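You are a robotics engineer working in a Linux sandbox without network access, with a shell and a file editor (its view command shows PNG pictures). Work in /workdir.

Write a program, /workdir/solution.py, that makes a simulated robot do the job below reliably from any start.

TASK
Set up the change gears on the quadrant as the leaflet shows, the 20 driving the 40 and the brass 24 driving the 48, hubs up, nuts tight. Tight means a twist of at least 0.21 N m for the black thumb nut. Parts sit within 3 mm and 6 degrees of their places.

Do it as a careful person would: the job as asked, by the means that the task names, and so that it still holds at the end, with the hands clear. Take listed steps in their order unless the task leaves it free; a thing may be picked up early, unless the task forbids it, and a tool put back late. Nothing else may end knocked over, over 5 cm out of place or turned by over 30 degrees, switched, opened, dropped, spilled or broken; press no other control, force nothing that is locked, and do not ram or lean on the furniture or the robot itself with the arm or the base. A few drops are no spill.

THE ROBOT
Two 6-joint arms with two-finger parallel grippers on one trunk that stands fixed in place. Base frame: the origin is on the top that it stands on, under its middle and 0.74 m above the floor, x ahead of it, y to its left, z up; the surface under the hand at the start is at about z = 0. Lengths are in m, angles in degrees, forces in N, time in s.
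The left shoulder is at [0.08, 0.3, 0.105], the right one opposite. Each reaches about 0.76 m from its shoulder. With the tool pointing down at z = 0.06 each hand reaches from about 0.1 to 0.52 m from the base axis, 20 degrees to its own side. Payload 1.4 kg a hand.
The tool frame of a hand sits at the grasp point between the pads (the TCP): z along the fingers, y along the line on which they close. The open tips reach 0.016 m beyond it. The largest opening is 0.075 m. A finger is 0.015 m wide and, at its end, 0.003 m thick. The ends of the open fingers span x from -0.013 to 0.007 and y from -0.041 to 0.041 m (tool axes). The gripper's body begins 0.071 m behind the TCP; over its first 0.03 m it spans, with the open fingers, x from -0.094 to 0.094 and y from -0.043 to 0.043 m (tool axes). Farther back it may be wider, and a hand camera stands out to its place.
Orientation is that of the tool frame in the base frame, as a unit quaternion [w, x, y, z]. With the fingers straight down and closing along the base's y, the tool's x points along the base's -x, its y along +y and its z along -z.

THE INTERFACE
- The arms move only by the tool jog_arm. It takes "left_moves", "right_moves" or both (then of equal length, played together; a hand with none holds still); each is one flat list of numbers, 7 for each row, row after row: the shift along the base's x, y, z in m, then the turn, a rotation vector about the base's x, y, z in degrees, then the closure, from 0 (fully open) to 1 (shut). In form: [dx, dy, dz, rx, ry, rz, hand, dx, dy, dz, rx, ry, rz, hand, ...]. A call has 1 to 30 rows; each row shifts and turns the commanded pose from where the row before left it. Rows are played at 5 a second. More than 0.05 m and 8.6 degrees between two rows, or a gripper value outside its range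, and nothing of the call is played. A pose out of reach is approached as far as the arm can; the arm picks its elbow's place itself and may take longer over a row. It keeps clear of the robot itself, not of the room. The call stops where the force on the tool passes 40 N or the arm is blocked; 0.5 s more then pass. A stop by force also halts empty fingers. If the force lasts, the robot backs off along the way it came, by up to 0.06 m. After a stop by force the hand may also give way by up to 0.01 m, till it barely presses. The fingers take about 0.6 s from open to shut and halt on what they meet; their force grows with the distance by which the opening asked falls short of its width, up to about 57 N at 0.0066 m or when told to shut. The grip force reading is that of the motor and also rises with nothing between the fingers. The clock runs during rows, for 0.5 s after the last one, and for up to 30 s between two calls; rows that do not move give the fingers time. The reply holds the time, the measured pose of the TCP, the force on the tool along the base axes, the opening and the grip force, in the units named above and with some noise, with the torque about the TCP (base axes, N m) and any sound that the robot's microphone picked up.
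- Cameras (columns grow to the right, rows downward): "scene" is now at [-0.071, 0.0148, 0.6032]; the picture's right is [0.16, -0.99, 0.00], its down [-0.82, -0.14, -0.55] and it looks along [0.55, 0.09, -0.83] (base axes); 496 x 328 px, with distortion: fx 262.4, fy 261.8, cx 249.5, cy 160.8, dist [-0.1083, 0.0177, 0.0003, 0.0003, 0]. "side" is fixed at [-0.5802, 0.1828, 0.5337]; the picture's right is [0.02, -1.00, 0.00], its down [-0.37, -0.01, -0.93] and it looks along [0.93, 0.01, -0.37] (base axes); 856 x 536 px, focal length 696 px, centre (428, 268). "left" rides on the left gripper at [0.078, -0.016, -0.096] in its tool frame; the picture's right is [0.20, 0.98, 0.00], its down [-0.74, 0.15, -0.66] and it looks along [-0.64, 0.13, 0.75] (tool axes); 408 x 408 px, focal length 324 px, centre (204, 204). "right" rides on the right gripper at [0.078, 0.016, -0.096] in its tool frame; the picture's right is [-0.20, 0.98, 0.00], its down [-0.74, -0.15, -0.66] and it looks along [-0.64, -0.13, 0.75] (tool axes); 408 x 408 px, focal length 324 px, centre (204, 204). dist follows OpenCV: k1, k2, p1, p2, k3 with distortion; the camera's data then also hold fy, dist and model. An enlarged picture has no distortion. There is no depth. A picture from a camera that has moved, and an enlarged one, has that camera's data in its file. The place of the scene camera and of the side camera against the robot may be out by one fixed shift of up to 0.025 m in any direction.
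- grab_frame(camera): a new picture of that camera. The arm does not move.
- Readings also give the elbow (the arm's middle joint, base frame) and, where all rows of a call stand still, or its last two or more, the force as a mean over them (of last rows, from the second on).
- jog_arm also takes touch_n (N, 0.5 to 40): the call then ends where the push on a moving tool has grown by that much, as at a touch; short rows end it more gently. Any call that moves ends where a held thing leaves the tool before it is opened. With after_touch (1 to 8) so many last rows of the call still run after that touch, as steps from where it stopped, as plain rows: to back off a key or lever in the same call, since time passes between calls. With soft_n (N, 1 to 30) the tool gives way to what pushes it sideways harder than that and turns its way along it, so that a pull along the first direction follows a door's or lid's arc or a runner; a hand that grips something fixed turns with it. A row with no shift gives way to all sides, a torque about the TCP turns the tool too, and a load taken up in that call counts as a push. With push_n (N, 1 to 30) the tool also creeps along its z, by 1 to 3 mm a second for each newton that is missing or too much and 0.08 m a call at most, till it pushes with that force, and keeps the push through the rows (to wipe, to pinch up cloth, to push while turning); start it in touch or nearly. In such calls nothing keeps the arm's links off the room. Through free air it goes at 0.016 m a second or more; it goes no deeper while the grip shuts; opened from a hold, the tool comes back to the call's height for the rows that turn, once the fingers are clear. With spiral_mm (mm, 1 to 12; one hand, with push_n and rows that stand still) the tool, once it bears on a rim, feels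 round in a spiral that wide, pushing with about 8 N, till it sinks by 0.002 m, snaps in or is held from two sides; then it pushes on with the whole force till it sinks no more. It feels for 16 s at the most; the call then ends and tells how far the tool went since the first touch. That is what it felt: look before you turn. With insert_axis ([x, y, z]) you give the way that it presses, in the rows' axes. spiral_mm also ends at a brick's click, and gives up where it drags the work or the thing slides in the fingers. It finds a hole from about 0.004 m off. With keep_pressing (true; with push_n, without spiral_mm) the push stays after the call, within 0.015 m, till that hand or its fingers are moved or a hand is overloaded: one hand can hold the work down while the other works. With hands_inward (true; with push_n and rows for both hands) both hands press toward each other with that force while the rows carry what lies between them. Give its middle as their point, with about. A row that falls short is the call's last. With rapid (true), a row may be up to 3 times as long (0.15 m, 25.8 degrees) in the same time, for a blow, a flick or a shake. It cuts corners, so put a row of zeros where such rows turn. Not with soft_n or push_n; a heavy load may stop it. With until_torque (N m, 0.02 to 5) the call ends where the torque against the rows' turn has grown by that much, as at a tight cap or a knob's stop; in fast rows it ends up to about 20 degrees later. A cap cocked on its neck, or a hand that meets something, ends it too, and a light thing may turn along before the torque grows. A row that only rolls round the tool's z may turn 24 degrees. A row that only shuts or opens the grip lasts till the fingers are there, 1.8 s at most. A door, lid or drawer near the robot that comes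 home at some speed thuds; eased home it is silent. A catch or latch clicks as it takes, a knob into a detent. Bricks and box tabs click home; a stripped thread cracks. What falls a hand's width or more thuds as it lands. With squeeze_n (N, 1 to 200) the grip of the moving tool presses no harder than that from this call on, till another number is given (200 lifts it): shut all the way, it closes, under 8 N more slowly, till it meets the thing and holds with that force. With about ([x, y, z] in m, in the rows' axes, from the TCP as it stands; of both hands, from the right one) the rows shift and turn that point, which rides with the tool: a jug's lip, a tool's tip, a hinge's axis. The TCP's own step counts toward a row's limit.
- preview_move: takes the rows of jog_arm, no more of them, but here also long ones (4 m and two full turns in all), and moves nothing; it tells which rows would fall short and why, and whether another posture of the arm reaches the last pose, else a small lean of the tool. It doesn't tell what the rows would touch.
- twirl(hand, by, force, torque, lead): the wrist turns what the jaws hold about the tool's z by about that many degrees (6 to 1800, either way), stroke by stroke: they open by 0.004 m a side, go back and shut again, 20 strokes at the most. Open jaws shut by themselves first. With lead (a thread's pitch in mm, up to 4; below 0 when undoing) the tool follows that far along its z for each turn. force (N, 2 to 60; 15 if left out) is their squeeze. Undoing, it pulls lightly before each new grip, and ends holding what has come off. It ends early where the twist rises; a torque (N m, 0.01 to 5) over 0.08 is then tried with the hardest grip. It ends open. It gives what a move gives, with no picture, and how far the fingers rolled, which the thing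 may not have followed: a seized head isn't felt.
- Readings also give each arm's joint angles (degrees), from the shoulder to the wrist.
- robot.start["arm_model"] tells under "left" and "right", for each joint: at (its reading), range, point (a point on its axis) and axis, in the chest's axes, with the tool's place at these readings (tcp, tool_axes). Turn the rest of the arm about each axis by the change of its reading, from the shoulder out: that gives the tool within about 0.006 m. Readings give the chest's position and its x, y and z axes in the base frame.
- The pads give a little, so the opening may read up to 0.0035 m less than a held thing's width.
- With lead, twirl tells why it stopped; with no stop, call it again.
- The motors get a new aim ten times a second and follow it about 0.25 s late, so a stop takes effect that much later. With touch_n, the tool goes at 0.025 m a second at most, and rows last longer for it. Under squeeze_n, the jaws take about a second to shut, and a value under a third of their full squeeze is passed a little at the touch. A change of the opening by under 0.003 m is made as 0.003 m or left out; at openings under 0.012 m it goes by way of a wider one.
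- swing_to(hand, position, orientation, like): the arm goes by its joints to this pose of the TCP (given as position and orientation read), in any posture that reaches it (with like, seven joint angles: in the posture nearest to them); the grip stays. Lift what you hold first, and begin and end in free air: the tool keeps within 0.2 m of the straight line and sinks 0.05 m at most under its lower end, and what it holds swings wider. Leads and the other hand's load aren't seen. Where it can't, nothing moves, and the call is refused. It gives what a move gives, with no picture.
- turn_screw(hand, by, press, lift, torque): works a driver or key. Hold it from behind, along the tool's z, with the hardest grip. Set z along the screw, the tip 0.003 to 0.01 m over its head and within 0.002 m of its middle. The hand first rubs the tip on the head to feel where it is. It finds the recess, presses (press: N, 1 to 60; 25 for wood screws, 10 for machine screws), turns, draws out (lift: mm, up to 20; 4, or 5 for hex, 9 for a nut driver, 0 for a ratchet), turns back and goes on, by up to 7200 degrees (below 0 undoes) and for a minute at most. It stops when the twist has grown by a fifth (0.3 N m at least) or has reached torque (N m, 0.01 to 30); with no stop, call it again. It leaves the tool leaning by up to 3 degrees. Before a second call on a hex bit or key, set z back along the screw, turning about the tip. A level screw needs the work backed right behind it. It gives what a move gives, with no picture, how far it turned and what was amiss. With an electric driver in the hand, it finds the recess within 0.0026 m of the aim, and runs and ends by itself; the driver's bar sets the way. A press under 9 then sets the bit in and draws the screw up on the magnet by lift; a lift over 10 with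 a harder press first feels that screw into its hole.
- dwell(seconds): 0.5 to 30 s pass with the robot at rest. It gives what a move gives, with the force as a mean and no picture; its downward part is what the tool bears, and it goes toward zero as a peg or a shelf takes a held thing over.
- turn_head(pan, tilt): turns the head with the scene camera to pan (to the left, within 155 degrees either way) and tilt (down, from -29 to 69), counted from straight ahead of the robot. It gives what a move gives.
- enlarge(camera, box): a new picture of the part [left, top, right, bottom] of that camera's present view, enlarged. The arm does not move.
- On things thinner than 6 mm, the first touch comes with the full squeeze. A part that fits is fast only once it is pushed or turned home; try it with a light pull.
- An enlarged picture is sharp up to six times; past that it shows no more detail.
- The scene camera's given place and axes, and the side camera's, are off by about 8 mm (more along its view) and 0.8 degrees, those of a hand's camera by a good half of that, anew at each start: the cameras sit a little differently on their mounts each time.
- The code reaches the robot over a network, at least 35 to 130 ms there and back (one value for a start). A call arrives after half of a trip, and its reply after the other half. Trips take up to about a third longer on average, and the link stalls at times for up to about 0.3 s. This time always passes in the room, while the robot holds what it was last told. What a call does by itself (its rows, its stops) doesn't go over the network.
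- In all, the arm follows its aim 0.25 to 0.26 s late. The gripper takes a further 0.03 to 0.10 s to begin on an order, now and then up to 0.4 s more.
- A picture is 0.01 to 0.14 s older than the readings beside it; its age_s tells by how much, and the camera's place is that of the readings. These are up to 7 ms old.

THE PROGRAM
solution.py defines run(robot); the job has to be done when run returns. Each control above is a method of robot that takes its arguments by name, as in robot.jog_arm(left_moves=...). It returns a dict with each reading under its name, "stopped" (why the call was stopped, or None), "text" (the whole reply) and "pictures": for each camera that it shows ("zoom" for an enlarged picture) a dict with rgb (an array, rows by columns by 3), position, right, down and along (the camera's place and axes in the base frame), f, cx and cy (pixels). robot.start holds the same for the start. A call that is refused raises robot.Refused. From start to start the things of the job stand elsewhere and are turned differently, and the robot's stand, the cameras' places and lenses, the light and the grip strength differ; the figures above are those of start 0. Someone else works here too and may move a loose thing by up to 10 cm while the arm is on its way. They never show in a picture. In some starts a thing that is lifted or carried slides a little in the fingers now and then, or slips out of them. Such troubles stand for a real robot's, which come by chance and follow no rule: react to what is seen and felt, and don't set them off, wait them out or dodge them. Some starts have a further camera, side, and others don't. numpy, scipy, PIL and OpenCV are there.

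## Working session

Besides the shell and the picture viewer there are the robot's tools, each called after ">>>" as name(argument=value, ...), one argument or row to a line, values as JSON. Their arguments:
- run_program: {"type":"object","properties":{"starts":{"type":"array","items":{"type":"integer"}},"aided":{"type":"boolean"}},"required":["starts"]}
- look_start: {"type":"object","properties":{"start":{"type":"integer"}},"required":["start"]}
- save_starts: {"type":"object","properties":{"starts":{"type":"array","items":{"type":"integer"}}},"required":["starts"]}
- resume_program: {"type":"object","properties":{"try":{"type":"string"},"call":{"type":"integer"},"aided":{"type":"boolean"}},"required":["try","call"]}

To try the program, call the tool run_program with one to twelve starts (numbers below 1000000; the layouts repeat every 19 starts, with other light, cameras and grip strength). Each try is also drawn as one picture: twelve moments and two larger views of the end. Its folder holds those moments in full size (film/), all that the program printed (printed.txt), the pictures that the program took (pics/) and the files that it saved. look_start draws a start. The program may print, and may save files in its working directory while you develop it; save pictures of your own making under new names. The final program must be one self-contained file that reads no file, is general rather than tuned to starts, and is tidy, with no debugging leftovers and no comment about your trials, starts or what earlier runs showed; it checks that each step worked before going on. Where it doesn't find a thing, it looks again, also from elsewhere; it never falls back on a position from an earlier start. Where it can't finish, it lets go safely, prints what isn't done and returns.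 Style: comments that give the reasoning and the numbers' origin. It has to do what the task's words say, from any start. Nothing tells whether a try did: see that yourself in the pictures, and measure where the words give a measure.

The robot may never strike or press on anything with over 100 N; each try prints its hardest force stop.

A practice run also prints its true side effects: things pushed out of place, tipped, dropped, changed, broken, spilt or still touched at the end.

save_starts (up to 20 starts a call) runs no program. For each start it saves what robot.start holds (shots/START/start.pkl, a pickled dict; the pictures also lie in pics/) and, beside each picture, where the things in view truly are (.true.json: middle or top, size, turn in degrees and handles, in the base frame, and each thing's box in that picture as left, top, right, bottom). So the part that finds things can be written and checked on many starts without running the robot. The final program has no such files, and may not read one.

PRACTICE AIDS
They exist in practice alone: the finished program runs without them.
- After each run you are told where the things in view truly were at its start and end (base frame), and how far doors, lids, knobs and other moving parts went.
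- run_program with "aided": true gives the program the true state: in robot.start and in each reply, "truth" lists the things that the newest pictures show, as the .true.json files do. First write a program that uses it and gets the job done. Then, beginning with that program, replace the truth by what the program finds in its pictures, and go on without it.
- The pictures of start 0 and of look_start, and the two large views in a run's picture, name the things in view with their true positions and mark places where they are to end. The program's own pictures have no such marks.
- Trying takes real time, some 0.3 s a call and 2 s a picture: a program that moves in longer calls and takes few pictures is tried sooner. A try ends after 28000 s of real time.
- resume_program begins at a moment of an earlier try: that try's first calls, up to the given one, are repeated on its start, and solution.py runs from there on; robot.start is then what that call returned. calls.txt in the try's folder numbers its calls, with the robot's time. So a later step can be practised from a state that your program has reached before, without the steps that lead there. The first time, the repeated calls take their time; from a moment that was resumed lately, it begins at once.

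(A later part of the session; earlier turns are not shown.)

```bash
cd /workdir && cat src/e_arm.py src/f_bench.py
```

```text
# ---------------------------------------------------------------------------
# The arms
# ---------------------------------------------------------------------------

FULL_OPENING = 75.0
# Friction leaves each joint about this far behind its command, as measured in small steps.
SLACK = np.radians([0.2, 0.35, 0.2, 0.2, 0.2, 0.25])
# Doubt about the six joint zeros, the place of the arm's base, and the camera's seat on the hand.
ERROR_SIGMA = np.r_[np.full(6, 1.5 * DEG), 15, 15, 3, 3.5, 3.5, 4.5, np.full(3, 0.4 * DEG)]

# Balls (x, y, z, radius) that fill the hand, in the tool's frame; a finger's y is from its face.
FINGER_BALLS = np.array([(x, y, z, radius) for xs, y, z, radius in [
    ((3.5, -4), 1.3, 10.2, 2.3), ((3, -5, -12), 2.2, 3, 3), ((2, -8, -18), 3, -6, 4), ((1, -12, -25), 4, -17, 5.5),
    ((-1, -18, -36), 7, -31, 8.5), ((-4, -25, -48), 10, -46, 12), ((-8, -40, -72), 12, -60, 16)] for x in xs])
BODY_BALLS = np.array([(x, y, -80, 22) for x in (-74, -44, -14) for y in (-24, 0, 24)]
                      + [(-44, 0, z, 32) for z in (-115, -145, -175)] + [(25, 0, -100, 14), (55, 0, -100, 14)])


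class Arm:
    """One arm. Its postures q are the joint angles as read, which errors turns into true poses."""

    def __init__(self, robot, side):
        self.robot, self.side = robot, side
        sign = 1 if side == "left" else -1
        self.origin = np.array([60.0, 300.0 * sign, 105.1])
        axes = np.array([[0.2028 * sign, 0.9792, 0], [-0.7386, 0.1527 * sign, -0.6566], [-0.6429, 0.1335 * sign, 0.7542]])
        self.given_mount = pose(Rotation.from_matrix(axes.T).as_matrix(), (78.1, -16.4 * sign, -97))
        self.errors = self.expected_errors = np.zeros(15)
        self.calibrated = False
        self.trim = np.eye(4)  # takes out what errors leave over, near where the camera last measured it
        self.sights = []  # (posture or None for the own fingers, known pose, its pose before the camera, weight)
        self.lag = np.zeros(6)  # where in its slack each joint stands
        self.closure, self.held = 0.0, None  # held is a Thing in the tool's frame
        self.read(robot.start)

    def read(self, reply):
        w, x, y, z = reply[self.side + "_orientation"]
        place = 1000 * np.array(reply[self.side + "_position"]) - self.origin
        self.q = joints(pose(Rotation.from_quat([x, y, z, w]).as_matrix(), place))
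        self.opening = 1000 * reply[self.side + "_opening"]
        self.reply = reply

    # -- the model ----------------------------------------------------------

    def tool(self, q=None, errors=None):
        q, errors = self.q if q is None else q, self.errors if errors is None else errors
        return self.trim @ moved(links(q + errors[:6])[3], self.origin + errors[6:9])

    def mount(self, errors=None):
        errors = self.errors if errors is None else errors
        return moved(self.given_mount, errors[9:12], errors[12:])

    def posture(self, T):
        return joints(moved(inv(self.trim) @ T, -self.origin - self.errors[6:9])) - self.errors[:6]

    def true_up(self, view, found, true):
        """Corrects the arm's idea of itself, and the view, so that what was found lies where it truly is."""
        self.trim, view.T = true @ inv(found) @ self.trim, true @ inv(found) @ view.T

    def heading(self, place):
        return np.arctan2(place[1] - self.origin[1], place[0] - self.origin[0])

    def grips(self, shape):
        """The pads give, so the opening reads up to 3.5 mm less than the width."""
        return shape.width - 5 < self.opening < shape.width + 4.5

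    def in_hand(self, T=None):
        """The held thing in the world."""
        return Thing(self.held.shape, (self.tool() if T is None else T) @ self.held.T, self.held.turned)

    def balls(self, q, opening, held=None):
        """Balls that fill the arm, its hand and what it holds."""
        elbow, end, wrist, T = links(q + self.errors[:6])
        hand = [BODY_BALLS, [(*apply(self.mount(), (0, 0, -12)), 19)]]
        hand += [(FINGER_BALLS + (0, opening / 2, 0, 0)) * (1, side, 1, 1) for side in (-1, 1)]
        if held:
            hand += [np.insert(apply(held.T, circle(held.shape.radius - 4, 4)[::5, :3]), 3, 4, axis=1)]
        hand = np.vstack(hand)
        arm = [(*apply(wrist, (-45, 0, 0)), 36), (*end, 45), (*(2 * end + elbow) / 3, 45),
               (*(end + 2 * elbow) / 3, 50), (*elbow, 55), (*elbow * 0.6, 42)]
        balls = np.vstack([np.c_[apply(T, hand[:, :3]), hand[:, 3]], arm])
        return np.c_[apply(self.trim, balls[:, :3] + self.origin + self.errors[6:9]), balls[:, 3]]

    def learn(self, known, view, fit, own=False):
        """Fits errors to all sights so far. known is the true pose of what fit found in view."""
        turn = np.kron(np.eye(2), view.T[:3, :3].T)
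        # Play in the gears adds about 0.4 mm and 0.1 degrees that no fixed error explains.
        doubt = turn @ fit.covariance @ turn.T + np.diag(np.repeat([0.2 if own else 0.4, 0.1 * DEG], 3) ** 2)
        self.sights.append((None if own else self.q, known, inv(view.T) @ fit.T, np.linalg.cholesky(np.linalg.inv(doubt)).T))

        def misses(x):
            rows = [x - self.expected_errors / ERROR_SIGMA]
            for q, T, seen, weight in self.sights:
                camera = self.mount(x * ERROR_SIGMA)
                miss = weight @ offset(seen, inv(camera if q is None else self.tool(q, x * ERROR_SIGMA) @ camera) @ T)
                rows.append(miss / (1 + miss @ miss / 25) ** 0.4)  # a wrong sight counts for little
            return np.concatenate(rows)

        self.errors = least_squares(misses, self.errors / ERROR_SIGMA, method="lm").x * ERROR_SIGMA

    # -- seeing -------------------------------------------------------------

    def finger_hulls(self):
        return [np.array(finger(FINGER_BACK + FINGER_FRONT + FINGER_ROOT, side, self.opening)) for side in (-1, 1)]

    def look(self, points=None):
        """A view from the hand with the fingers covered, enlarged to the points if there are any."""
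        T = self.tool() @ self.mount()
        if points is None:
            picture = self.robot.grab_frame(camera=self.side)["pictures"][self.side]
        else:
            picture = zoom_in(self.robot, self.side, View(self.robot.start["pictures"][self.side], T), points)
        view = View(picture, T)
        view.cover([apply(self.tool(), hull) for hull in self.finger_hulls()])
        return view

    def study_fingers(self):
        """Finds the camera's seat on the hand from the outline of the fingers."""
        view = View(self.robot.grab_frame(camera=self.side)["pictures"][self.side], self.mount())
        outline = [line(*finger(FINGER_BACK[::-1] + FINGER_FRONT, side, self.opening)) for side in (-1, 1)]
        sigma = np.array([6, 6, 6, 0.005, 0.005, 0.005])
        fit = locate(view, [Thing(Shape("fingers", marks=outline), np.eye(4), True)], np.eye(4), sigma)
        if fit.share > 0.3:
            self.learn(np.eye(4), view, fit, own=True)

    # -- moving -------------------------------------------------------------

    def moves(self, postures):
        """A row for each posture. Rows add up, so they are counted from where the arm is."""
        poses = [links(q)[3] for q in (self.q, *postures)]
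        rows = [np.r_[offset(A, B) * np.repeat([0.001, 1 / DEG], 3), self.closure] for A, B in zip(poses, poses[1:])]
        return {self.side + "_moves": np.concatenate(rows).tolist()}

    def guarded(self, over, T):
        """Whether the robot's guard against meeting itself would stop the tool on its way down from over to T."""
        postures = [*np.linspace(self.q, self.posture(over), 5)[1:], self.posture(T)]
        return "would meet" in self.robot.preview_move(**self.moves(postures))["text"]

    def play(self, postures, **options):
        self.read(self.robot.jog_arm(**self.moves(postures), **options))
        self.lag = np.clip(self.lag + postures[-1] - self.q, -SLACK, SLACK)
        if self.reply["stopped"]:
            self.lag[:] = 0
            if "until_torque" not in options:
                raise Trouble(f"the {self.side} arm {self.reply['stopped']}")

    def follow(self, postures, pace=30.0):
        """Goes through the postures, starting and ending gently, at up to pace mm a row."""
        path = np.array([self.q, *postures])
        # A radian of each joint counts as the lever with which it moves the hand.
        length = np.r_[0, np.cumsum(np.linalg.norm(np.diff(path, axis=0) * [750, 750, 520, 330, 280, 260], axis=1) + 1e-6)]
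        count = int(1.5 * length[-1] / pace) + 1
        t = np.linspace(0, 1, count + 1)[1:]
        steps = np.array([np.interp(length[-1] * t * t * (3 - 2 * t), length, angles) for angles in path.T]).T
        # A call takes 30 rows. The next begins with the last posture again, so that the lag gets a row of its own.
        for first in range(0, max(count - 1, 1), 29):
            self.play(steps[first:first + 30])

    def settle(self, T, within=0.6, tries=6):
        """Small steps until the tool is read at T. A joint that turns back first has its slack taken up."""
        for _ in range(tries):
            miss = offset(self.tool(), T)
            if np.linalg.norm(miss * [1, 1, 1, 50, 50, 50]) < within:
                break
            step = self.posture(T) - self.q
            worth = np.abs(step) > 0.15 * DEG
            self.follow([self.q + 0.8 * step + 0.5 * worth * (np.sign(step) * SLACK - self.lag)])

    def line_to(self, *corners, pace=10.0):
        """Takes the tool along straight lines through the poses."""
        postures = []
        for start, end in zip((self.tool(), *corners), corners):
            way = offset(start, end)
            count = int(np.linalg.norm(way * [1, 1, 1, 100, 100, 100]) / 8) + 1
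            postures += [self.posture(moved(start, *np.split(way * (k + 1) / count, 2))) for k in range(count)]
        self.follow(postures, pace)

    def press_down(self, depth):
        """Goes down by depth, or until it is held up. Returns how much of the way is left."""
        # The shoulder's slack has to be taken up first; past that the arm pushes with about 0.4 N a mm.
        slack = 2 * SLACK[1] * apart(self.tool()[:3, 3], self.origin)
        goal, behind = self.tool()[2, 3] - depth, 0.0
        while behind < slack + 6 and (left := self.tool()[2, 3] - goal) > 0.5:
            step = min(left + 1.5, 5)
            self.line_to(moved(self.tool(), -step * UP), pace=4)
            behind += step - (left - self.tool()[2, 3] + goal)
        if behind > slack:  # takes the push off again
            self.line_to(moved(self.tool(), (behind - slack) * UP), pace=4)
        return self.tool()[2, 3] - goal

    def turn_about(self, point, angle):
        self.line_to(upright(point, angle) @ inv(upright(point)) @ self.tool(), pace=6)

    def wiggle(self, point, radius, angle):
        """Bears down a little, and takes the point twice round a small circle while turning to and fro."""
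        start, t = inv(upright(point)) @ self.tool(), np.linspace(0, 2 * np.pi, 25)[1:]
        swell = np.minimum(1, np.minimum(t, 2 * np.pi - t) / 0.6)
        shifts = np.c_[radius * np.cos(2 * t), radius * np.sin(2 * t), -4 + 0 * t] * swell[:, None]
        self.play([self.posture(upright(point + shift, angle * np.sin(a)) @ start) for shift, a in zip(shifts, t)])

    def twist(self):
        """The clockwise torque in N m that the motors put on what is held, their friction included."""
        return self.reply[self.side + "_wrist_torque"][2]

    def set_fingers(self, opening, **options):
        self.closure = float(np.clip(1 - opening / FULL_OPENING, 0, 1))
        self.play([self.q] * 3, **options)


def zoom_in(robot, camera, view, points):
    """An enlarged picture of the points. view gives the camera's lens and its present pose."""
    u = view.pixels(points)
    # Past six times an enlarged picture shows no more detail.
    size = view.size * np.clip((np.ptp(u, axis=0) / view.size).max(), 1 / 6, 1)
    corner = np.clip((u.min(0) + u.max(0) - size) / 2, 0, view.size - size)
    return robot.enlarge(camera=camera, box=[int(v) for v in (*corner, *(corner + size))])["pictures"]["zoom"]


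class Obstacles:
    """Things as solids that reach down to the table."""

    def __init__(self, things):
        solids = [(inv(thing.T @ solid[0]), solid[1:]) for thing in things for solid in thing.shape.solids]
        self.frames, self.sizes = (np.array(column) for column in zip(*solids))

    def gaps(self, balls):
        """For each solid, its distance from the nearest ball."""
        p = balls[:, :3] @ self.frames[:, :3, :3].transpose(0, 2, 1) + self.frames[:, None, :3, 3]
        side = np.abs(p[..., :2]) - self.sizes[:, None, :2]
        beside = np.linalg.norm(np.maximum(side, 0), axis=2) + np.minimum(side.max(2), 0) - self.sizes[:, None, 2]
        above = p[..., 2] - self.sizes[:, None, 4]
        gap = np.hypot(np.maximum(beside, 0), np.maximum(above, 0)) + np.minimum(np.maximum(beside, above), 0)
        return (gap - balls[:, 3]).min(1)
# ---------------------------------------------------------------------------
# The bench: what stands where, and how the arms get about
# ---------------------------------------------------------------------------

STOCK = {GEAR_48: 1, GEAR_40: 1, GEAR_32: 1, GEAR_24: 1, GEAR_20: 1, BUSH: 3, SPACER: 2, NUT: 3, WASHER: 3}
PARKED = {"left": np.radians([85, 0, 80, 80, 0, 0]), "right": np.radians([8, -18, 90, 80, 0, 0])}
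# The share of the assembly's edges that a true fit bears out: 0.7 when bare, down to 0.3 with all gears on.
ASSEMBLY_SHARE = 0.27
HEAD_TURNS = [(12, 57), (-25, 62), (45, 57)]  # pan, tilt; the first takes in the whole bench


def given_pose(picture):
    axes = np.array([picture["right"], picture["down"], picture["along"]])
    return pose(Rotation.from_matrix(axes.T).as_matrix(), 1000 * np.array(picture["position"]))


def around(thing, margin):
    points = np.vstack(thing.hulls())
    return np.vstack([points + margin * step for step in (*np.eye(3), *-np.eye(3))])


class Bench:
    """The world's frame is the base frame as the head sees it, set so that the quadrant stands upright."""

    def __init__(self, robot):
        self.robot = robot
        self.left, self.right = Arm(robot, "left"), Arm(robot, "right")
        self.quadrant = self.table = self.strip = None
        self.head_error = np.eye(4)
        self.furniture, self.loose = [], []
        self.stacks = {stud: [] for stud in STUDS}

    def assembly(self):
        return quadrant_things(self.quadrant) + [part for stack in self.stacks.values() for part in stack]

    def robot_things(self, arms):
        """The mast, the arms' feet, and the given arms as posts. The left arm only counts when it is parked."""
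        shift = self.left.errors[6:9] * (1, 1, 0)
        things = [Thing(MAST, upright(shift))] + [Thing(ARM_FOOT, upright(shift + (60, y, 0))) for y in (-300, 300)]
        for arm in arms:
            balls = arm.balls(PARKED["left"] if arm is self.left else arm.q, arm.opening)
            slabs = [(upright((x, y, 0)), 0, 0, r, z - r, z + r) for x, y, z, r in balls if r > 8]
            things.append(Thing(Shape("arm", slabs=slabs), np.eye(4)))
        return things

    def obstacles(self, arm, without=(), also=()):
        things = self.assembly() + self.furniture + self.loose + [self.strip] * bool(self.strip) + list(also)
        things += self.robot_things([self.right if arm is self.left else self.left])
        return Obstacles([thing for thing in things if thing not in without])

    def on_table(self, place, margin=0.0):
        return cv2.pointPolygonTest(self.table, (float(place[0]), float(place[1])), True) > margin

    # -- travelling ---------------------------------------------------------

    def travel(self, arm, T, margin=14.0):
        """Takes the tool to T by the first way that keeps the margin, else by the clearest."""
        if apart(T[:3, 3], arm.tool()[:3, 3]) > 130:
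            arm.trim = np.eye(4)
        obstacles = self.obstacles(arm, also=[Thing(LAYER, np.eye(4))])

        def gaps(q):
            return obstacles.gaps(arm.balls(q, arm.opening, arm.held))

        def raised(q, angle):
            return q - np.radians([0, angle, 0, 0, 0, 0])

        def tucked(q):
            return np.r_[q[0], np.radians([-12, 80, 80, 0]), q[5]]

        start, goal = arm.q, arm.posture(T)
        # What an end of the way is close to may stay that close.
        wanted = np.minimum(margin, np.minimum(gaps(start), gaps(goal)) - 1)
        ways = [[], [raised(start, 6), raised(goal, 6)], [raised(start, 14), raised(goal, 14)]]
        ways += [[raised(start, a), *middle, raised(goal, b)]
                 for middle in ([tucked(start), tucked(goal)], [tucked((start + goal) / 2)], [tucked(start)], [tucked(goal)])
                 for a, b in ((8, 8), (0, 8), (8, 0), (0, 0))]
        best = (-np.inf, None)
        for way in ways:
            path = [start, *way, goal]
            spare = min((gaps(a + (b - a) * t) - wanted).min() for a, b in zip(path, path[1:])
                        for t in np.linspace(0, 1, 2 + int(np.abs(b - a).max() / (2 * DEG))))
            best = max(best, (spare, path[1:]), key=lambda pair: pair[0])
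            if spare >= 0:
                break
        if best[0] < -margin / 2:
            raise Trouble(f"the {arm.side} arm has no clear way")
        arm.follow(best[1])

    def park(self, arm):
        """The left arm leaves the head's view. The right one only draws in, as a wall may be beside it."""
        self.travel(arm, arm.tool(PARKED[arm.side]))

    # -- the view from the head ---------------------------------------------

    def head_view(self, pan, tilt):
        self.robot.turn_head(pan=pan, tilt=tilt)
        h, w = self.robot.start["pictures"]["scene"]["rgb"].shape[:2]
        boxes = [(0, 0, w, h)] + [(x, y, x + 0.3 * w, y + 0.3 * h)
                                  for y in np.linspace(0, 0.7 * h, 4) for x in np.linspace(0, 0.7 * w, 4)]
        whole, *tiles = [self.robot.enlarge(camera="scene", box=[int(v) for v in box])["pictures"]["zoom"] for box in boxes]
        return View(stitch(whole, tiles, 3.2), self.head_error @ given_pose(whole))

    def get_bearings(self):
        """Finds the quadrant, the leaflet, the walls and the parts."""
        # Nothing is known yet, so the left hand rises before it swings aside.
        risen = self.left.q - np.radians([0, 14, 0, 0, 0, 0])
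        self.left.follow([risen, np.r_[risen[0], PARKED["left"][1:]], PARKED["left"]])
        for pan, tilt in HEAD_TURNS:
            view = self.head_view(pan, tilt)
            fit = find_quadrant(view)
            if fit and fit.share > 0.4:
                break
        else:
            raise Trouble("the quadrant was not found")
        self.quadrant = upright((*fit.T[:2, 3], COLLAR_Z), yaw_of(fit.T))
        self.head_error = self.quadrant @ inv(fit.T)
        view.T = self.head_error @ view.T
        self.table = find_table(view)
        self.furniture = find_leaflet(view)
        # A wall may rise behind any long edge of the cloth on the far side.
        for a, b in zip(self.table, np.roll(self.table, -1, 0)):
            outwards = np.arctan2(a[0] - b[0], b[1] - a[1])
            if apart(a, b) > 150 and abs(outwards) < 70 * DEG:
                self.furniture.append(Thing(WALL, upright((*a, 0), outwards)))
        self.take_stock(view)

    def take_stock(self, view, afresh=True):
        """Enters the loose things in view; if afresh, in place of those known so far."""
        solid = self.assembly() + self.robot_things([self.left, self.right] if afresh else [])
        for thing in solid + [thing for thing in self.furniture if thing.shape is LEAFLET]:
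            view.cover(thing.hulls())

        def on_cloth(place, give):
            return self.on_table(place, 15 - give) and place[0] < 850

        def on_strip(place, give):
            return self.strip and (np.abs(apply(inv(self.strip.T), place)[:2]) < np.array([60, 10]) + give).all()

        if afresh:
            self.loose = []
            self.strip = find_strip(view, on_cloth) or self.strip
        found = [(score + 1, thing) for score, thing in sightings(view, WASHER, on_strip, PEG_SEAT) if score > 0.6]
        for shape in STOCK:
            found += [pair for pair in sightings(view, shape, on_cloth) if pair[0] > 0.55 and shade_fits(view, pair[1])]
        in_use = self.assembly() + [arm.held for arm in (self.left, self.right) if arm.held]
        for _, thing in sorted(found, key=lambda pair: -pair[0]):
            if (sum(known.shape is thing.shape for known in self.loose + in_use) < STOCK[thing.shape]
                    and all(apart(thing.place, known.place) > thing.shape.radius + known.shape.radius - 6 for known in self.loose)
                    and (thing.place[2] > 0 or not on_strip(thing.place, 15))):
                thing.surveyed = afresh
                self.loose.append(thing)

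    # -- the view from the hands --------------------------------------------

    def viewpoints(self, arm, point, distance, turns, pitches, margin):
        """Clear tool poses from which the camera sees the point from that distance, past the fingers."""
        # That is 30 degrees from the fingers' direction, in the upper half of the picture.
        spot = arm.mount()[:3, 3] * (1, 0.3, 1) + distance * np.array([-np.sin(30 * DEG), 0, np.cos(30 * DEG)])
        obstacles = self.obstacles(arm, also=[Thing(LAYER, np.eye(4))])
        for turn, pitch in itertools.product(turns, pitches):
            R = hand_axes(arm.heading(point) + turn, pitch * DEG)
            q = arm.posture(pose(R, point - R @ spot))
            if joint_margin(q) > 4 * DEG and obstacles.gaps(arm.balls(q, arm.opening)).min() > margin:
                yield arm.tool(q)

    def sight_assembly(self, arm, shift_doubt, turn_doubt, stud="B", hidden=(), without=None):
        """Fits the quadrant and its parts in the hand's view. Returns the view, the stud's frame and the fit."""
        things = [thing for thing in self.assembly() if thing is not without]
        view = arm.look(np.vstack([around(thing, 6 + 2 * shift_doubt) for thing in things[1:]]))
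        for thing in hidden:
            view.cover(thing.hulls())
        T = self.quadrant @ upright(STUDS[stud])
        return view, T, locate(view, things, T, np.repeat([shift_doubt, turn_doubt], 3))

    def calibrate(self, arm):
        """Learns where the hand truly is, from views of the quadrant in very different postures."""
        middle = self.quadrant[:3, 3] + 20 * UP
        arm.set_fingers(FULL_OPENING)
        good = 0
        for turn, pitches in ((0, (25, 35, 45, 55, 65)), (-35, (25, 40, 55)), (-80, (15, 30)), (-45, (55, 45, 65)),
                              (0, (55, 65, 45)), (45, (55, 45, 65)), (80, (15, 30)), (35, (15, 25, 40))):
            # Until two views are in, the hand may be some centimetres from where it is thought to be.
            margin, doubts = (35, (25, 2.5 * DEG)) if good == 0 else (30, (10, 1.5 * DEG)) if good < 3 else (20, (6, DEG))
            post = next((T for distance in (270, 310, 360) for T in
                         self.viewpoints(arm, middle, distance, [turn * DEG], pitches, margin)), None)
            if post is None:
                continue
            self.travel(arm, post, margin)
            arm.study_fingers()
            view, T, fit = self.sight_assembly(arm, *doubts)
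            if fit.share > ASSEMBLY_SHARE:
                arm.learn(T, view, fit)
                good += 1
        if good < 2:
            raise Trouble(f"the {arm.side} hand's camera did not find the quadrant")
        arm.calibrated = True
        if arm is self.left:  # both arms stand on the same base, so they share the error in its place
            self.right.errors = self.right.expected_errors = np.r_[np.zeros(6), arm.errors[6:9], np.zeros(6)]
```

```bash
cd /workdir && cat src/g_hands.py
```

```text
# ---------------------------------------------------------------------------
# Picking parts up and putting them down
# ---------------------------------------------------------------------------

LIFT = 62.0  # takes a part and the fingers above all loose parts
GRASP_PITCHES = np.radians([8, 16, 25, 35, 44, 50])  # the far parts can only be reached with a leaning hand


def grasp_pose(part, yaw, pitch):
    """The more the hand leans, the nearer the part's axis comes to the lowest corner of the tips."""
    R, x = hand_axes(yaw, pitch), np.interp(pitch, [8 * DEG, 45 * DEG], [-2.5 if part.shape is NUT else -1, TIP_X])
    return pose(R, part.place + UP * (part.shape.grip_z + (TIP_X - x) * np.sin(pitch)) - R @ (x, 0, TIP_Z))


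def above(T, height):
    return moved(T, UP * height)


def hook_pose(part, yaw, pitch):
    """The shut tips 4 mm deep in the part's bore, with the hand rolled so that its camera is off the table."""
    R = hand_axes(yaw, pitch) @ rot(100 * DEG * UP)
    return pose(R, part.place + UP * (part.shape.height - 4) - R @ (0, 0, TIP_Z - 2))


def drawn_back(T, height):
    """Above T, and back along the fingers so far that the camera has the whole part in view."""
    return moved(T, height * (UP - 0.6 * T[:3, 2] * (1, 1, 0) / -T[2, 2]))


def lifted(T, height):
    """Straight above T; but an arm that is stretched out can only rise by drawing back."""
    return drawn_back(T, height) if T[2, 2] > -np.cos(40 * DEG) else above(T, height)


class Hands(Bench):

    def __init__(self, robot):
        super().__init__(robot)
        self.bad_grasps = []  # (arm, tool pose, cost) for grasps that did not work

    def reluctance(self, arm, T):
        """The cost of a grasp for being like those that did not work."""
        misses = [(offset(T, bad), cost) for other, bad, cost in self.bad_grasps if other is arm]
        return sum(cost for miss, cost in misses if np.linalg.norm(miss[:3]) < 25 and np.linalg.norm(miss[3:]) < 18 * DEG)

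    def awkwardness(self, arm, poses, obstacles, opening, held=None):
        """0 for poses with ample room in the joints and round the hand, infinite for impossible ones."""
        postures = [arm.posture(T) for T in poses]
        margin = min(joint_margin(q) for q in postures) / DEG
        if margin < 2.5:
            return np.inf
        balls = np.vstack([arm.balls(q, opening, held) for q in postures])
        bulky = balls[balls[:, 3] > 10]  # all but the fingers, which are meant to come near the table
        gap = min(obstacles.gaps(balls).min(), (bulky[:, 2] - bulky[:, 3]).min())
        if gap < 2:
            return np.inf
        return 0.4 * max(0, 7 - margin) + 0.5 * max(0, 12 - gap) + (postures[0][5] / (70 * DEG)) ** 2

    def grasps(self, arm, part, also=()):
        """Costs and tool poses for gripping the part, the cheapest first. also are further things in the way."""
        under = [thing for thing in (self.strip, *self.assembly())
                 if thing and part.place[2] > 10 and apart(thing.place, part.place) < (70 if thing is self.strip else 5)]
        obstacles = self.obstacles(arm, [part] + [thing for thing in under if thing.shape is not PLATE], also)
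        found = []
        for pitch, turn in itertools.product(GRASP_PITCHES, np.arange(-120, 121, 10) * DEG):
            yaw = arm.heading(part.place) + turn
            T = grasp_pose(part, yaw, pitch)
            cost = pitch / (12 * DEG) + self.reluctance(arm, T) + self.awkwardness(
                arm, [T, lifted(T, 25), lifted(T, LIFT), drawn_back(T, LIFT)], obstacles, part.shape.width + 14)
            if cost == np.inf:
                continue
            if part.shape is BUSH:  # more than 37 degrees from the hand's plane, the key meets a pad
                cost += 0.15 * max(0, abs(wrap(yaw - yaw_of(part.T), np.pi)) / DEG - 25) * part.turned
            # The part must not scrape along anything as it rises, nor be hidden from the camera beforehand.
            rim = circle(part.shape.radius - 1, 0)[::3, :4] * (1, 1, 1, 0)
            swept = np.vstack([rim + (*part.place + lifted(T, z)[:3, 3] - T[:3, 3], 0) for z in (10, 20, 40)])
            sight = np.linspace((*part.place + UP * part.shape.height, 5), (*(drawn_back(T, LIFT) @ arm.mount())[:3, 3], 0), 15)
            found.append((cost + 10 * (obstacles.gaps(swept).min() < 0) + 7 * (obstacles.gaps(sight).min() < 0), T))
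        return sorted(found, key=lambda pair: pair[0])

    # -- finding parts ------------------------------------------------------

    def missing(self):
        known = self.loose + self.assembly() + [arm.held for arm in (self.left, self.right) if arm.held]
        return [shape for shape, count in STOCK.items()
                if shape is not GEAR_32 and sum(thing.shape is shape for thing in known) < count]

    def search_bench(self, with_head=True):
        """Looks for the parts that are not accounted for: from the head, then with a hand round the quadrant."""
        arm = self.left
        if with_head and self.missing():
            self.park(arm)
            self.take_stock(self.head_view(*HEAD_TURNS[0]))
        for (x, y), turn in itertools.product([(30, -50), (0, 0), (-110, -60), (110, 0), (60, -130)], (0, -75, 75)):
            if not self.missing():
                return
            spot = apply(self.quadrant, (x, y, -COLLAR_Z))
            post = next(self.viewpoints(arm, spot, 270, [turn * DEG], (0, 8, 16, 25), 15), None)
            if post is not None:
                self.travel(arm, post)
                self.take_stock(arm.look(), afresh=False)
        for turn in HEAD_TURNS[1:]:
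            if self.missing():
                self.park(arm)
                self.take_stock(self.head_view(*turn), afresh=False)

    def examine(self, arm, part):
        """Measures the part from the hand. If it is gone, it is struck off the list."""
        wide = arm.look()
        for thing in self.assembly():
            wide.cover(thing.hulls())
        sight = (part.place - wide.eye) / np.linalg.norm(part.place - wide.eye)

        def aside(place):
            """The way from the part to the place, without its share along the line of sight."""
            return np.cross(sight, np.cross(place - part.place, sight))

        found = sightings(wide, part.shape, lambda place, give: np.linalg.norm(aside(place)) < 18 + give, part.place[2])
        if found and found[0][0] > 0.3:
            near = Thing(part.shape, moved(part.T, aside(found[0][1].place)))
            view = arm.look(around(near, 7))
            others = [thing for thing in self.assembly() + self.loose if thing is not part]
            for doubt in (3.5, 9):
                fit = locate_part(view, near, (doubt, doubt, doubt, 0.005, 0.005, 0.02), others)
                if fit.share > 0.33:
                    self.note_key(view, part, fit)
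                    if not part.surveyed:
                        part.T[:2, 3] = fit.T[:2, 3]
                    arm.true_up(view, pose(p=fit.T[:3, 3]), pose(p=part.place))
                    return
        self.loose.remove(part)
        self.take_stock(wide, afresh=False)
        raise Trouble(f"the {part.shape.name} is not where it was")

    @staticmethod
    def note_key(view, part, fit):
        if part.shape in (NUT, WASHER):
            return
        yaw = key_yaw(view, Thing(part.shape, fit.seeming), roughly=True)
        if yaw is not None or part.turned and part.shape.teeth:
            part.T, part.turned = upright(part.place, yaw_of(fit.T) if yaw is None else yaw), True

    # -- gripping -----------------------------------------------------------

    def take(self, arm, part, T, stock):
        """From above the part: grips it with the tool at T, and lifts it. stock is the list that it leaves."""
        shape = part.shape
        arm.line_to(lifted(T, 25), pace=15)
        arm.settle(lifted(T, 25), 1.5, 2)
        arm.line_to(T, pace=6)
        arm.settle(T, 1.0, 4)
        arm.set_fingers(0, squeeze_n=shape.squeeze)
        if not arm.grips(shape):
            arm.set_fingers(shape.width + 14)
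            arm.line_to(lifted(T, LIFT))
            raise Trouble(f"the fingers did not get hold of the {shape.name}")
        # The flat pads centre the part and set its axis parallel to them.
        grip = inv(arm.tool()) @ part.T
        grip = moved(grip, (0, -grip[1, 3], 0), np.cross(grip[:3, 2], grip[:3, 2] * (1, 0, 1)))
        arm.held = Thing(shape, grip, part.turned)
        stock.remove(part)
        arm.line_to(lifted(T, 20), pace=6)
        arm.line_to(lifted(T, LIFT))
        arm.settle(lifted(T, LIFT), 4, 2)
        self.check_grip(arm)

    def check_grip(self, arm):
        """Measures how the part sits between the fingers; it may have slid."""
        held = arm.held
        if arm.grips(held.shape):
            view = arm.look(around(arm.in_hand(), 6))
            view.T = arm.mount()
            for doubt, tilt, share in ((1.2, 1.5, 0.38), (4, 6, 0.3)):
                fit = locate_part(view, held, (doubt, 0.4 * doubt, doubt, 0.4 * DEG, tilt * DEG, 0.7 * DEG))
                if fit.share > share:
                    held.T = fit.T
                    return
        raise Trouble(f"the {held.shape.name} is not seen in the hand")

    def let_go(self, arm, rise):
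        """Opens the fingers a little and takes them straight up."""
        width, arm.held = arm.held.shape.width, None
        arm.set_fingers(width + 12)
        arm.line_to(above(arm.tool(), rise))

    # -- bringing parts nearer ----------------------------------------------

    def drag(self, part):
        """Draws a part that is too far to be gripped 60 mm nearer, by its bore."""
        arm = self.left
        obstacles = self.obstacles(arm, [part])
        options = []
        for pitch, turn in itertools.product(np.radians([45, 50, 55, 60]), np.radians([0, -10, 10, -20, 20])):
            yaw = arm.heading(part.place) + turn
            way = -60 * np.array([np.cos(yaw), np.sin(yaw), 0])
            T = hook_pose(part, yaw, pitch)
            room = obstacles.gaps(np.array([(*part.place + way * k / 3, part.shape.radius) for k in (1, 2, 3)])).min()
            cost = self.awkwardness(arm, [T, above(T, 12), drawn_back(T, LIFT), moved(T, way)], obstacles, 0)
            options.append((cost + pitch / (10 * DEG) + abs(turn) + max(0, 10 - room), yaw, pitch, way))
        cost, yaw, pitch, way = min(options, key=lambda option: option[0])
        if cost == np.inf or part.shape is BUSH:  # a bush would topple
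            raise Trouble(f"neither hand can get at the {part.shape.name}")
        arm.set_fingers(0, squeeze_n=10)
        self.travel(arm, drawn_back(hook_pose(part, yaw, pitch), LIFT))
        self.examine(arm, part)
        T = hook_pose(part, yaw, pitch)
        arm.line_to(above(T, 12))
        arm.settle(above(T, 12), 1.5, 3)
        arm.press_down(16)
        # Aiming low keeps the soft arm bearing on the bore's rim with a few newtons.
        arm.line_to(moved(arm.tool(), -15 * UP), moved(arm.tool(), way - 15 * UP), pace=4)
        part.T, part.surveyed = moved(part.T, (arm.tool()[:3, 3] - T[:3, 3]) * (1, 1, 0)), False
        arm.line_to(drawn_back(arm.tool(), LIFT))

    def free_spots(self, arm, origin, key=None):
        """Costs and poses for the held part, on free cloth where the left hand can grip it from any side."""
        shape, found = arm.held.shape, []
        obstacles = self.obstacles(arm)
        crowd = Obstacles(self.finished() + self.furniture + self.loose + self.robot_things([]) + [self.strip] * bool(self.strip))
        for radius, heading in itertools.product(range(230, 411, 20), np.arange(-80, 60, 5) * DEG):
            spot = self.left.origin * (1, 1, 0) + radius * np.array([np.cos(heading), np.sin(heading), 0])
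            room = crowd.gaps(np.array([[*spot, shape.radius]])).min()
            # Nearer to the robot's front than 200 mm, its guard stops some hand poses.
            if room > 18 and spot[0] > 200 and self.on_table(spot, shape.radius + 40):
                found.append((0.1 * max(0, 50 - room) + apart(spot, origin) / 150 + ((radius - 320) / 80) ** 2, spot))
        options = []
        for cost, spot in sorted(found, key=lambda pair: pair[0]):
            for yaw in np.arange(0, 360, 20) * DEG:
                T = upright(spot, yaw) @ inv(arm.held.T)
                extra = self.awkwardness(arm, [T, above(T, 25), above(T, LIFT)], obstacles, shape.width + 12)
                if extra < np.inf:
                    options.append((cost + extra + (0 if key is None else 2 * abs(wrap(yaw - key))), upright(spot, yaw)))
            if len(options) > 60:
                break
        return sorted(options, key=lambda pair: pair[0])

    def put_down(self, arm, key=None):
        """Stands the held part on a free spot. Returns it."""
        spots = self.free_spots(arm, arm.in_hand().place, key)
        if not spots:
            raise Trouble(f"there is no free spot for the {arm.held.shape.name}")
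        spot = spots[0][1]
        self.travel(arm, above(spot @ inv(arm.held.T), LIFT))
        try:
            self.check_grip(arm)
        except Trouble:  # a part that cannot be seen is still set down by touch
            if not arm.grips(arm.held.shape):
                raise
        T = spot @ inv(arm.held.T)
        arm.line_to(above(T, LIFT - 6))
        arm.settle(above(T, LIFT - 6), 3, 2)
        arm.line_to(above(T, 45))
        if arm.press_down(45 + 12) > 12 + 7:
            arm.line_to(above(T, LIFT))
            self.loose.append(Thing(UNKNOWN, spot))
            raise Trouble("something is in the way on the table")
        part = arm.in_hand()
        part.T = upright(part.place * (1, 1, 0), yaw_of(part.T))
        self.loose.append(part)
        self.let_go(arm, LIFT)
        return part
```

```bash
cd /workdir && sed -n 1,260p src/h_job.py
```

```text
# ---------------------------------------------------------------------------
# The job
# ---------------------------------------------------------------------------

# The leaflet's steps 2 to 8. Stud A is 60 mm from the middle stud B (20 + 40 teeth), and C 72 mm (24 + 48).
STEPS = ([(BUSH, stud) for stud in "ABC"]
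         + [(GEAR_20, "A"), (SPACER, "C"), (GEAR_40, "B"), (SPACER, "A"), (GEAR_24, "B"), (GEAR_48, "C")]
         + [(WASHER, stud) for stud in "ABC"] + [(NUT, stud) for stud in "ABC"])
SEATS = [0.0, 4.0, 24.0, 44.0, 49.0]  # heights above the collar, from the bush up to the nut
DRIVERS = {GEAR_40: GEAR_20, GEAR_48: GEAR_24}
SEATED = 2.5  # a picture gives a part's height to about 1 mm
HOVER = STUD_TOP + 12
THREAD_PITCH = 1.25  # M8
TIGHT = 0.21  # N m
NUT_OPENING = 46.0  # leaves 9 mm on either side while the hand swings back round a nut
ATTEMPTS = 7


class Job(Hands):

    def __init__(self, robot):
        super().__init__(robot)
        self.done = 0  # how many of the steps are finished
        self.keys_seen = set()  # the studs on which the bush's key has been measured
        self.lost = None  # a part that has left the hand, where it last was
        self.idle_twists = []  # what the wrist's friction alone reads as, from strokes on a free nut

    def stud_pose(self, stud, height, yaw):
        return upright(apply(self.quadrant, STUDS[stud]) + UP * height, yaw)

    def finished(self):
        """The assembly as it will be."""
        return quadrant_things(self.quadrant) + [
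            Thing(shape, self.stud_pose(stud, SEATS[level], 0))
            for stud in STUDS for level, shape in enumerate(shape for shape, at in STEPS if at == stud)]

    def key(self, shape, stud):
        """The yaw that the part needs on the stud, or None if any will do."""
        if shape is BUSH:  # its key has to face the robot, or the hand's camera could not measure it later
            return self.left.heading(apply(self.quadrant, STUDS[stud])) + np.pi
        return None if shape in (WASHER, NUT) else yaw_of(self.stacks[stud][0].T)

    def neighbours(self, stud):
        """The obstacles for work on a stud: everything but itself and its parts."""
        own = apply(self.quadrant, STUDS[stud])
        return self.obstacles(self.left, [t for t in self.assembly() if t.shape is not PLATE and apart(t.place, own) < 5])

    def sweep(self, grip, stud, height):
        """A nut's yaws along the widest clockwise stroke that the hand can make when it holds it like grip."""
        arm, hand, obstacles = self.left, inv(grip), self.neighbours(stud)
        place = self.stud_pose(stud, height, 0)[:3, 3]
        yaws = arm.heading(place) - np.arctan2(-hand[0, 1], hand[1, 1]) + np.arange(91, -92, -7) * DEG
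        costs = [self.awkwardness(arm, [upright(place, yaw) @ hand], obstacles, NUT_OPENING) for yaw in yaws]
        return yaws[largest_patch(np.isfinite(costs))]

    def seating(self, held, stud):
        """The cost and the yaw of the best way to put the held part on the stud."""
        arm, key = self.left, self.key(held.shape, stud)
        if held.shape is NUT:  # far from the middle of the pads, a nut rolls out of them when it is turned
            yaws = self.sweep(held.T, stud, HOVER)
            return (6 - len(yaws) / 4.5, yaws[0]) if len(yaws) > 12 and held.T[2, 2] < -np.cos(21 * DEG) else (np.inf, 0.0)
        obstacles, options = self.neighbours(stud), []
        leeway = 180 if key is None or not held.turned else 75 if held.shape is BUSH else 0
        for turn in np.arange(-leeway, leeway + 1, 15) * DEG:
            yaw = (key or 0.0) + turn
            poses = [self.stud_pose(stud, z, yaw) @ inv(held.T) for z in (SEATS[len(self.stacks[stud])], HOVER)]
            cost = self.awkwardness(arm, poses, obstacles, held.shape.width + 12)
            options.append((cost + turn ** 2 * held.turned, yaw))
        return min(options)

    def plan(self, part, stud, inertia=0.0):
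        """The arm and the grasp for the part, and whether it can go on the stud from that grasp.

        inertia is the cost of turning the hand by a radian from where it is.
        """
        def grasps_of(arm):
            return sorted([(cost + inertia * np.linalg.norm(offset(arm.tool(), T)[3:]), T)
                           for cost, T in self.grasps(arm, part)], key=lambda pair: pair[0])

        grasps = grasps_of(self.left)
        best = (np.inf, None)
        for cost, T in grasps:
            if stud and cost < best[0] and T[2, 2] < -np.cos(27 * DEG):
                cost += self.seating(Thing(part.shape, inv(T) @ part.T, part.turned), stud)[0]
                best = min(best, (cost, T), key=lambda pair: pair[0])
        if best[0] < (np.inf if part.relays > 1 else 9 + inertia):
            return self.left, best[1], True
        options = [(cost, self.left, T) for cost, T in grasps[:1]]
        if not options or options[0][0] > 7 + inertia:
            options += [(cost + 3, self.right, T) for cost, T in grasps_of(self.right)[:1]]
        return (*min(options, key=lambda option: option[0], default=(0, None, None))[1:], False)

    def pick(self, part, stud):
        """Picks the part up, for the stud if it can. Returns the arm, and whether it could."""
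        arm, T, direct = self.plan(part, stud)
        if arm is None:
            self.drag(part)
            arm, T, direct = self.plan(part, stud)
        if arm is None:
            raise Trouble(f"the {part.shape.name} is still out of reach")
        if arm is self.right:
            self.park(self.left)
            if not arm.calibrated:
                self.calibrate(arm)
        arm.set_fingers(part.shape.width + 14)
        keyed = stud and self.key(part.shape, stud) is not None
        try:
            for looks in range(5):
                self.travel(arm, drawn_back(T, LIFT))
                self.examine(arm, part)
                if keyed and looks == 0 and (direct or part.shape is BUSH):
                    self.find_key(arm, part)
                    stud = stud if part.turned else None
                T, direct = self.vetted_plan(arm, part, stud, 1 + 2 * looks)
                miss = offset(arm.tool(), drawn_back(T, LIFT))
                if np.linalg.norm(miss[:3]) < 20 and np.linalg.norm(miss[3:]) < 13 * DEG:
                    self.take(arm, part, T, self.loose)
                    return arm, direct and (part.turned or not keyed)
            raise Trouble(f"no steady grasp was found for the {part.shape.name}")
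        except Trouble:
            self.bad_grasps.append((arm, T, 2.0))
            raise

    def vetted_plan(self, arm, part, stud, inertia):
        """The plan for an arm that is over the part, among the grasps that the robot's guard allows."""
        while True:
            planned, T, direct = self.plan(part, stud, inertia)
            if planned is not arm:
                raise Trouble(f"the {part.shape.name} needs the other hand")
            if not arm.guarded(drawn_back(T, LIFT), T):
                return T, direct
            self.bad_grasps.append((arm, T, np.inf))

    def find_key(self, arm, part):
        """Looks from other sides until the key or keyway is known."""
        for turn in np.radians([105, -105, 60, -60, 0] if part.shape is BUSH else [60, -60, 0, 105, -105]):
            post = next(self.viewpoints(arm, part.place + 15 * UP, 195, [turn], (0, 10, 20), 10), None)
            if post is not None and not part.turned:
                self.travel(arm, post)
                self.examine(arm, part)

    def relay(self, arm, part, key=None):
        """Stands the held part nearer and turned towards key; or turned round, if its own key was not seen."""
        if key is not None and not part.turned:
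            key = yaw_of(part.T) + np.pi
        self.put_down(arm, key).relays = part.relays + 1
        if arm is self.right:
            self.park(arm)

    def fetch(self, shape, stud):
        """Ends with such a part in the left hand, held so that it can go on the stud."""
        while True:
            parts = [part for part in self.loose if part.shape is shape]
            if not parts:
                raise Trouble(f"no {shape.name} was found")
            part = min(parts, key=lambda part: (-part.relays, apart(part.place, self.quadrant[:3, 3])))
            if part.relays > 3:
                raise Trouble(f"the {shape.name} cannot be turned the right way")
            arm, direct = self.pick(part, stud)
            if direct:
                return
            self.relay(arm, part, self.key(shape, stud))

    # -- looking at the assembly --------------------------------------------

    def inspect(self, stud):
        """Measures the stud's key and its last part.

        Returns by how much that part is above its seat, or None if it is not on the stud.
        """
        arm, stack = self.left, self.stacks[stud]
        bush, part, seat = stack[0], stack[-1], SEATS[len(stack) - 1]
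        arm.set_fingers(FULL_OPENING)
        # The camera is behind the hand, so it faces the key when the hand points the opposite way.
        facing = wrap(yaw_of(bush.T) + np.pi - arm.heading(bush.place)) if len(stack) < 3 else 0.0
        turns = sorted(np.arange(-105, 106, 35) * DEG, key=lambda turn: abs(wrap(turn - facing)) + 0.3 * abs(turn))
        excess, clear_views = None, 0
        for heights in ([part.place[2] - COLLAR_Z], np.arange(seat, STUD_TOP, 10)):
            guesses = [Thing(part.shape, self.stud_pose(stud, height, yaw_of(part.T))) for height in heights]
            for turn in turns[:1] + turns[2::2] + turns[1::2]:
                view = self.close_up(stud, turn, guesses)
                if view is None:
                    continue
                clear_views += 1
                others = [thing for thing in self.assembly() if thing is not part]
                fit = max([locate_part(view, guess, (0.6, 0.6, 5, 0.01, 0.01, 0.02), others) for guess in guesses],
                          key=lambda fit: fit.share)
                if fit.share > 0.3:
                    excess = fit.T[2, 3] - COLLAR_Z - seat
                    yaw = yaw_of((fit if part.shape.teeth else part).T)
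                    part.T = self.stud_pose(stud, seat + excess * (excess > SEATED), yaw)
                    part.turned = bool(part.shape.teeth)
                    if len(stack) > 2 or self.measure_key(view, stud):
                        return excess
            if excess is not None:  # the key was not seen, so it is taken to be where it last was
                return excess
        if clear_views < 4:
            raise Trouble(f"stud {stud} could not be made out")
        return None

    def close_up(self, stud, turn, guesses):
        """An enlarged view of the stud and the guesses for its last part, trued up on the rest of the assembly."""
        arm, stack = self.left, self.stacks[stud]
        post = next(self.viewpoints(arm, stack[0].place + 28 * UP, 205, [turn], (20, 12, 30), 12), None)
        if post is None:
            return None
        self.travel(arm, post)
        view, T, fit = self.sight_assembly(arm, 3, 0.7 * DEG, stud, guesses, without=stack[-1])
        if fit.share < ASSEMBLY_SHARE:
            return None
        arm.true_up(view, fit.T, T)
        return arm.look(np.vstack([around(thing, 5) for thing in (stack[0], *guesses)]))

    def measure_key(self, view, stud):
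        """Returns whether the view shows the key of the stud's bush."""
        bush, *rest = self.stacks[stud]
        others = [thing for thing in self.assembly() if thing is not bush]
        fit = locate_part(view, bush, (0.5, 0.5, 0.5, 0.005, 0.005, 0.02), others)
        yaw = key_yaw(view, Thing(BUSH, fit.seeming), rest)
        if yaw is not None:
            bush.T = upright(bush.place, yaw)
            self.keys_seen.add(stud)
        return yaw is not None

    def share_in_view(self, arm, T):
        """How much of the assembly the camera would see past the held part with the tool at T."""
        view = View(self.robot.start["pictures"][arm.side], T @ arm.mount())
        view.cover([apply(T, hull) for hull in arm.finger_hulls()] + arm.in_hand(T).hulls())
        return view.shows(view.pixels(visible_edges(self.assembly(), view.eye)[:, :3])).mean()

    def take_aim(self, arm, stud, T):
        """Brings the tool to T, and trues the arm up on the stud while it bears its load."""
        obstacles = self.obstacles(arm)
        stops = [T]
        if self.share_in_view(arm, T) < 0.3:  # a large gear hides the quadrant, so it stops beside it first
            beside = [moved(T, np.cross(T[:3, 1], UP) * x + T[:3, 1] * y) for x in (0, -40, 40) for y in (-110, -80, 80, 110)]
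            beside = [P for P in beside if self.awkwardness(arm, [P], obstacles, arm.opening, arm.held) < 5]
            stops = sorted(beside, key=lambda P: -self.share_in_view(arm, P))[:1] + stops
        doubts, seen = (3.5, 0.8 * DEG), False
        arm.trim = np.eye(4)
        for stop in stops:
            self.travel(arm, stop)
            arm.settle(stop, 3, 2)
            self.check_grip(arm)
            view, frame, fit = self.sight_assembly(arm, *doubts, stud, [arm.in_hand()])
            if fit.share > ASSEMBLY_SHARE:
                arm.true_up(view, fit.T, frame)
                doubts, seen = (1.0, 0.2 * DEG), True
        if not seen:
            raise Trouble(f"stud {stud} was not seen from the hand")

    # -- mounting -----------------------------------------------------------

    def meshing_yaw(self, shape, stud, yaw):
        """The yaw nearest to the given one at which a gap of the gear faces a tooth of its driver."""
        driver = next(thing for thing in self.assembly() if thing.shape is DRIVERS[shape])
        line = np.arctan2(*(self.stud_pose(stud, 0, 0)[:3, 3] - driver.place)[1::-1])
        phase = driver.shape.teeth * (yaw_of(driver.T) - line) + shape.teeth * (yaw - line - np.pi) - np.pi
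        return yaw - wrap(phase) / shape.teeth
```

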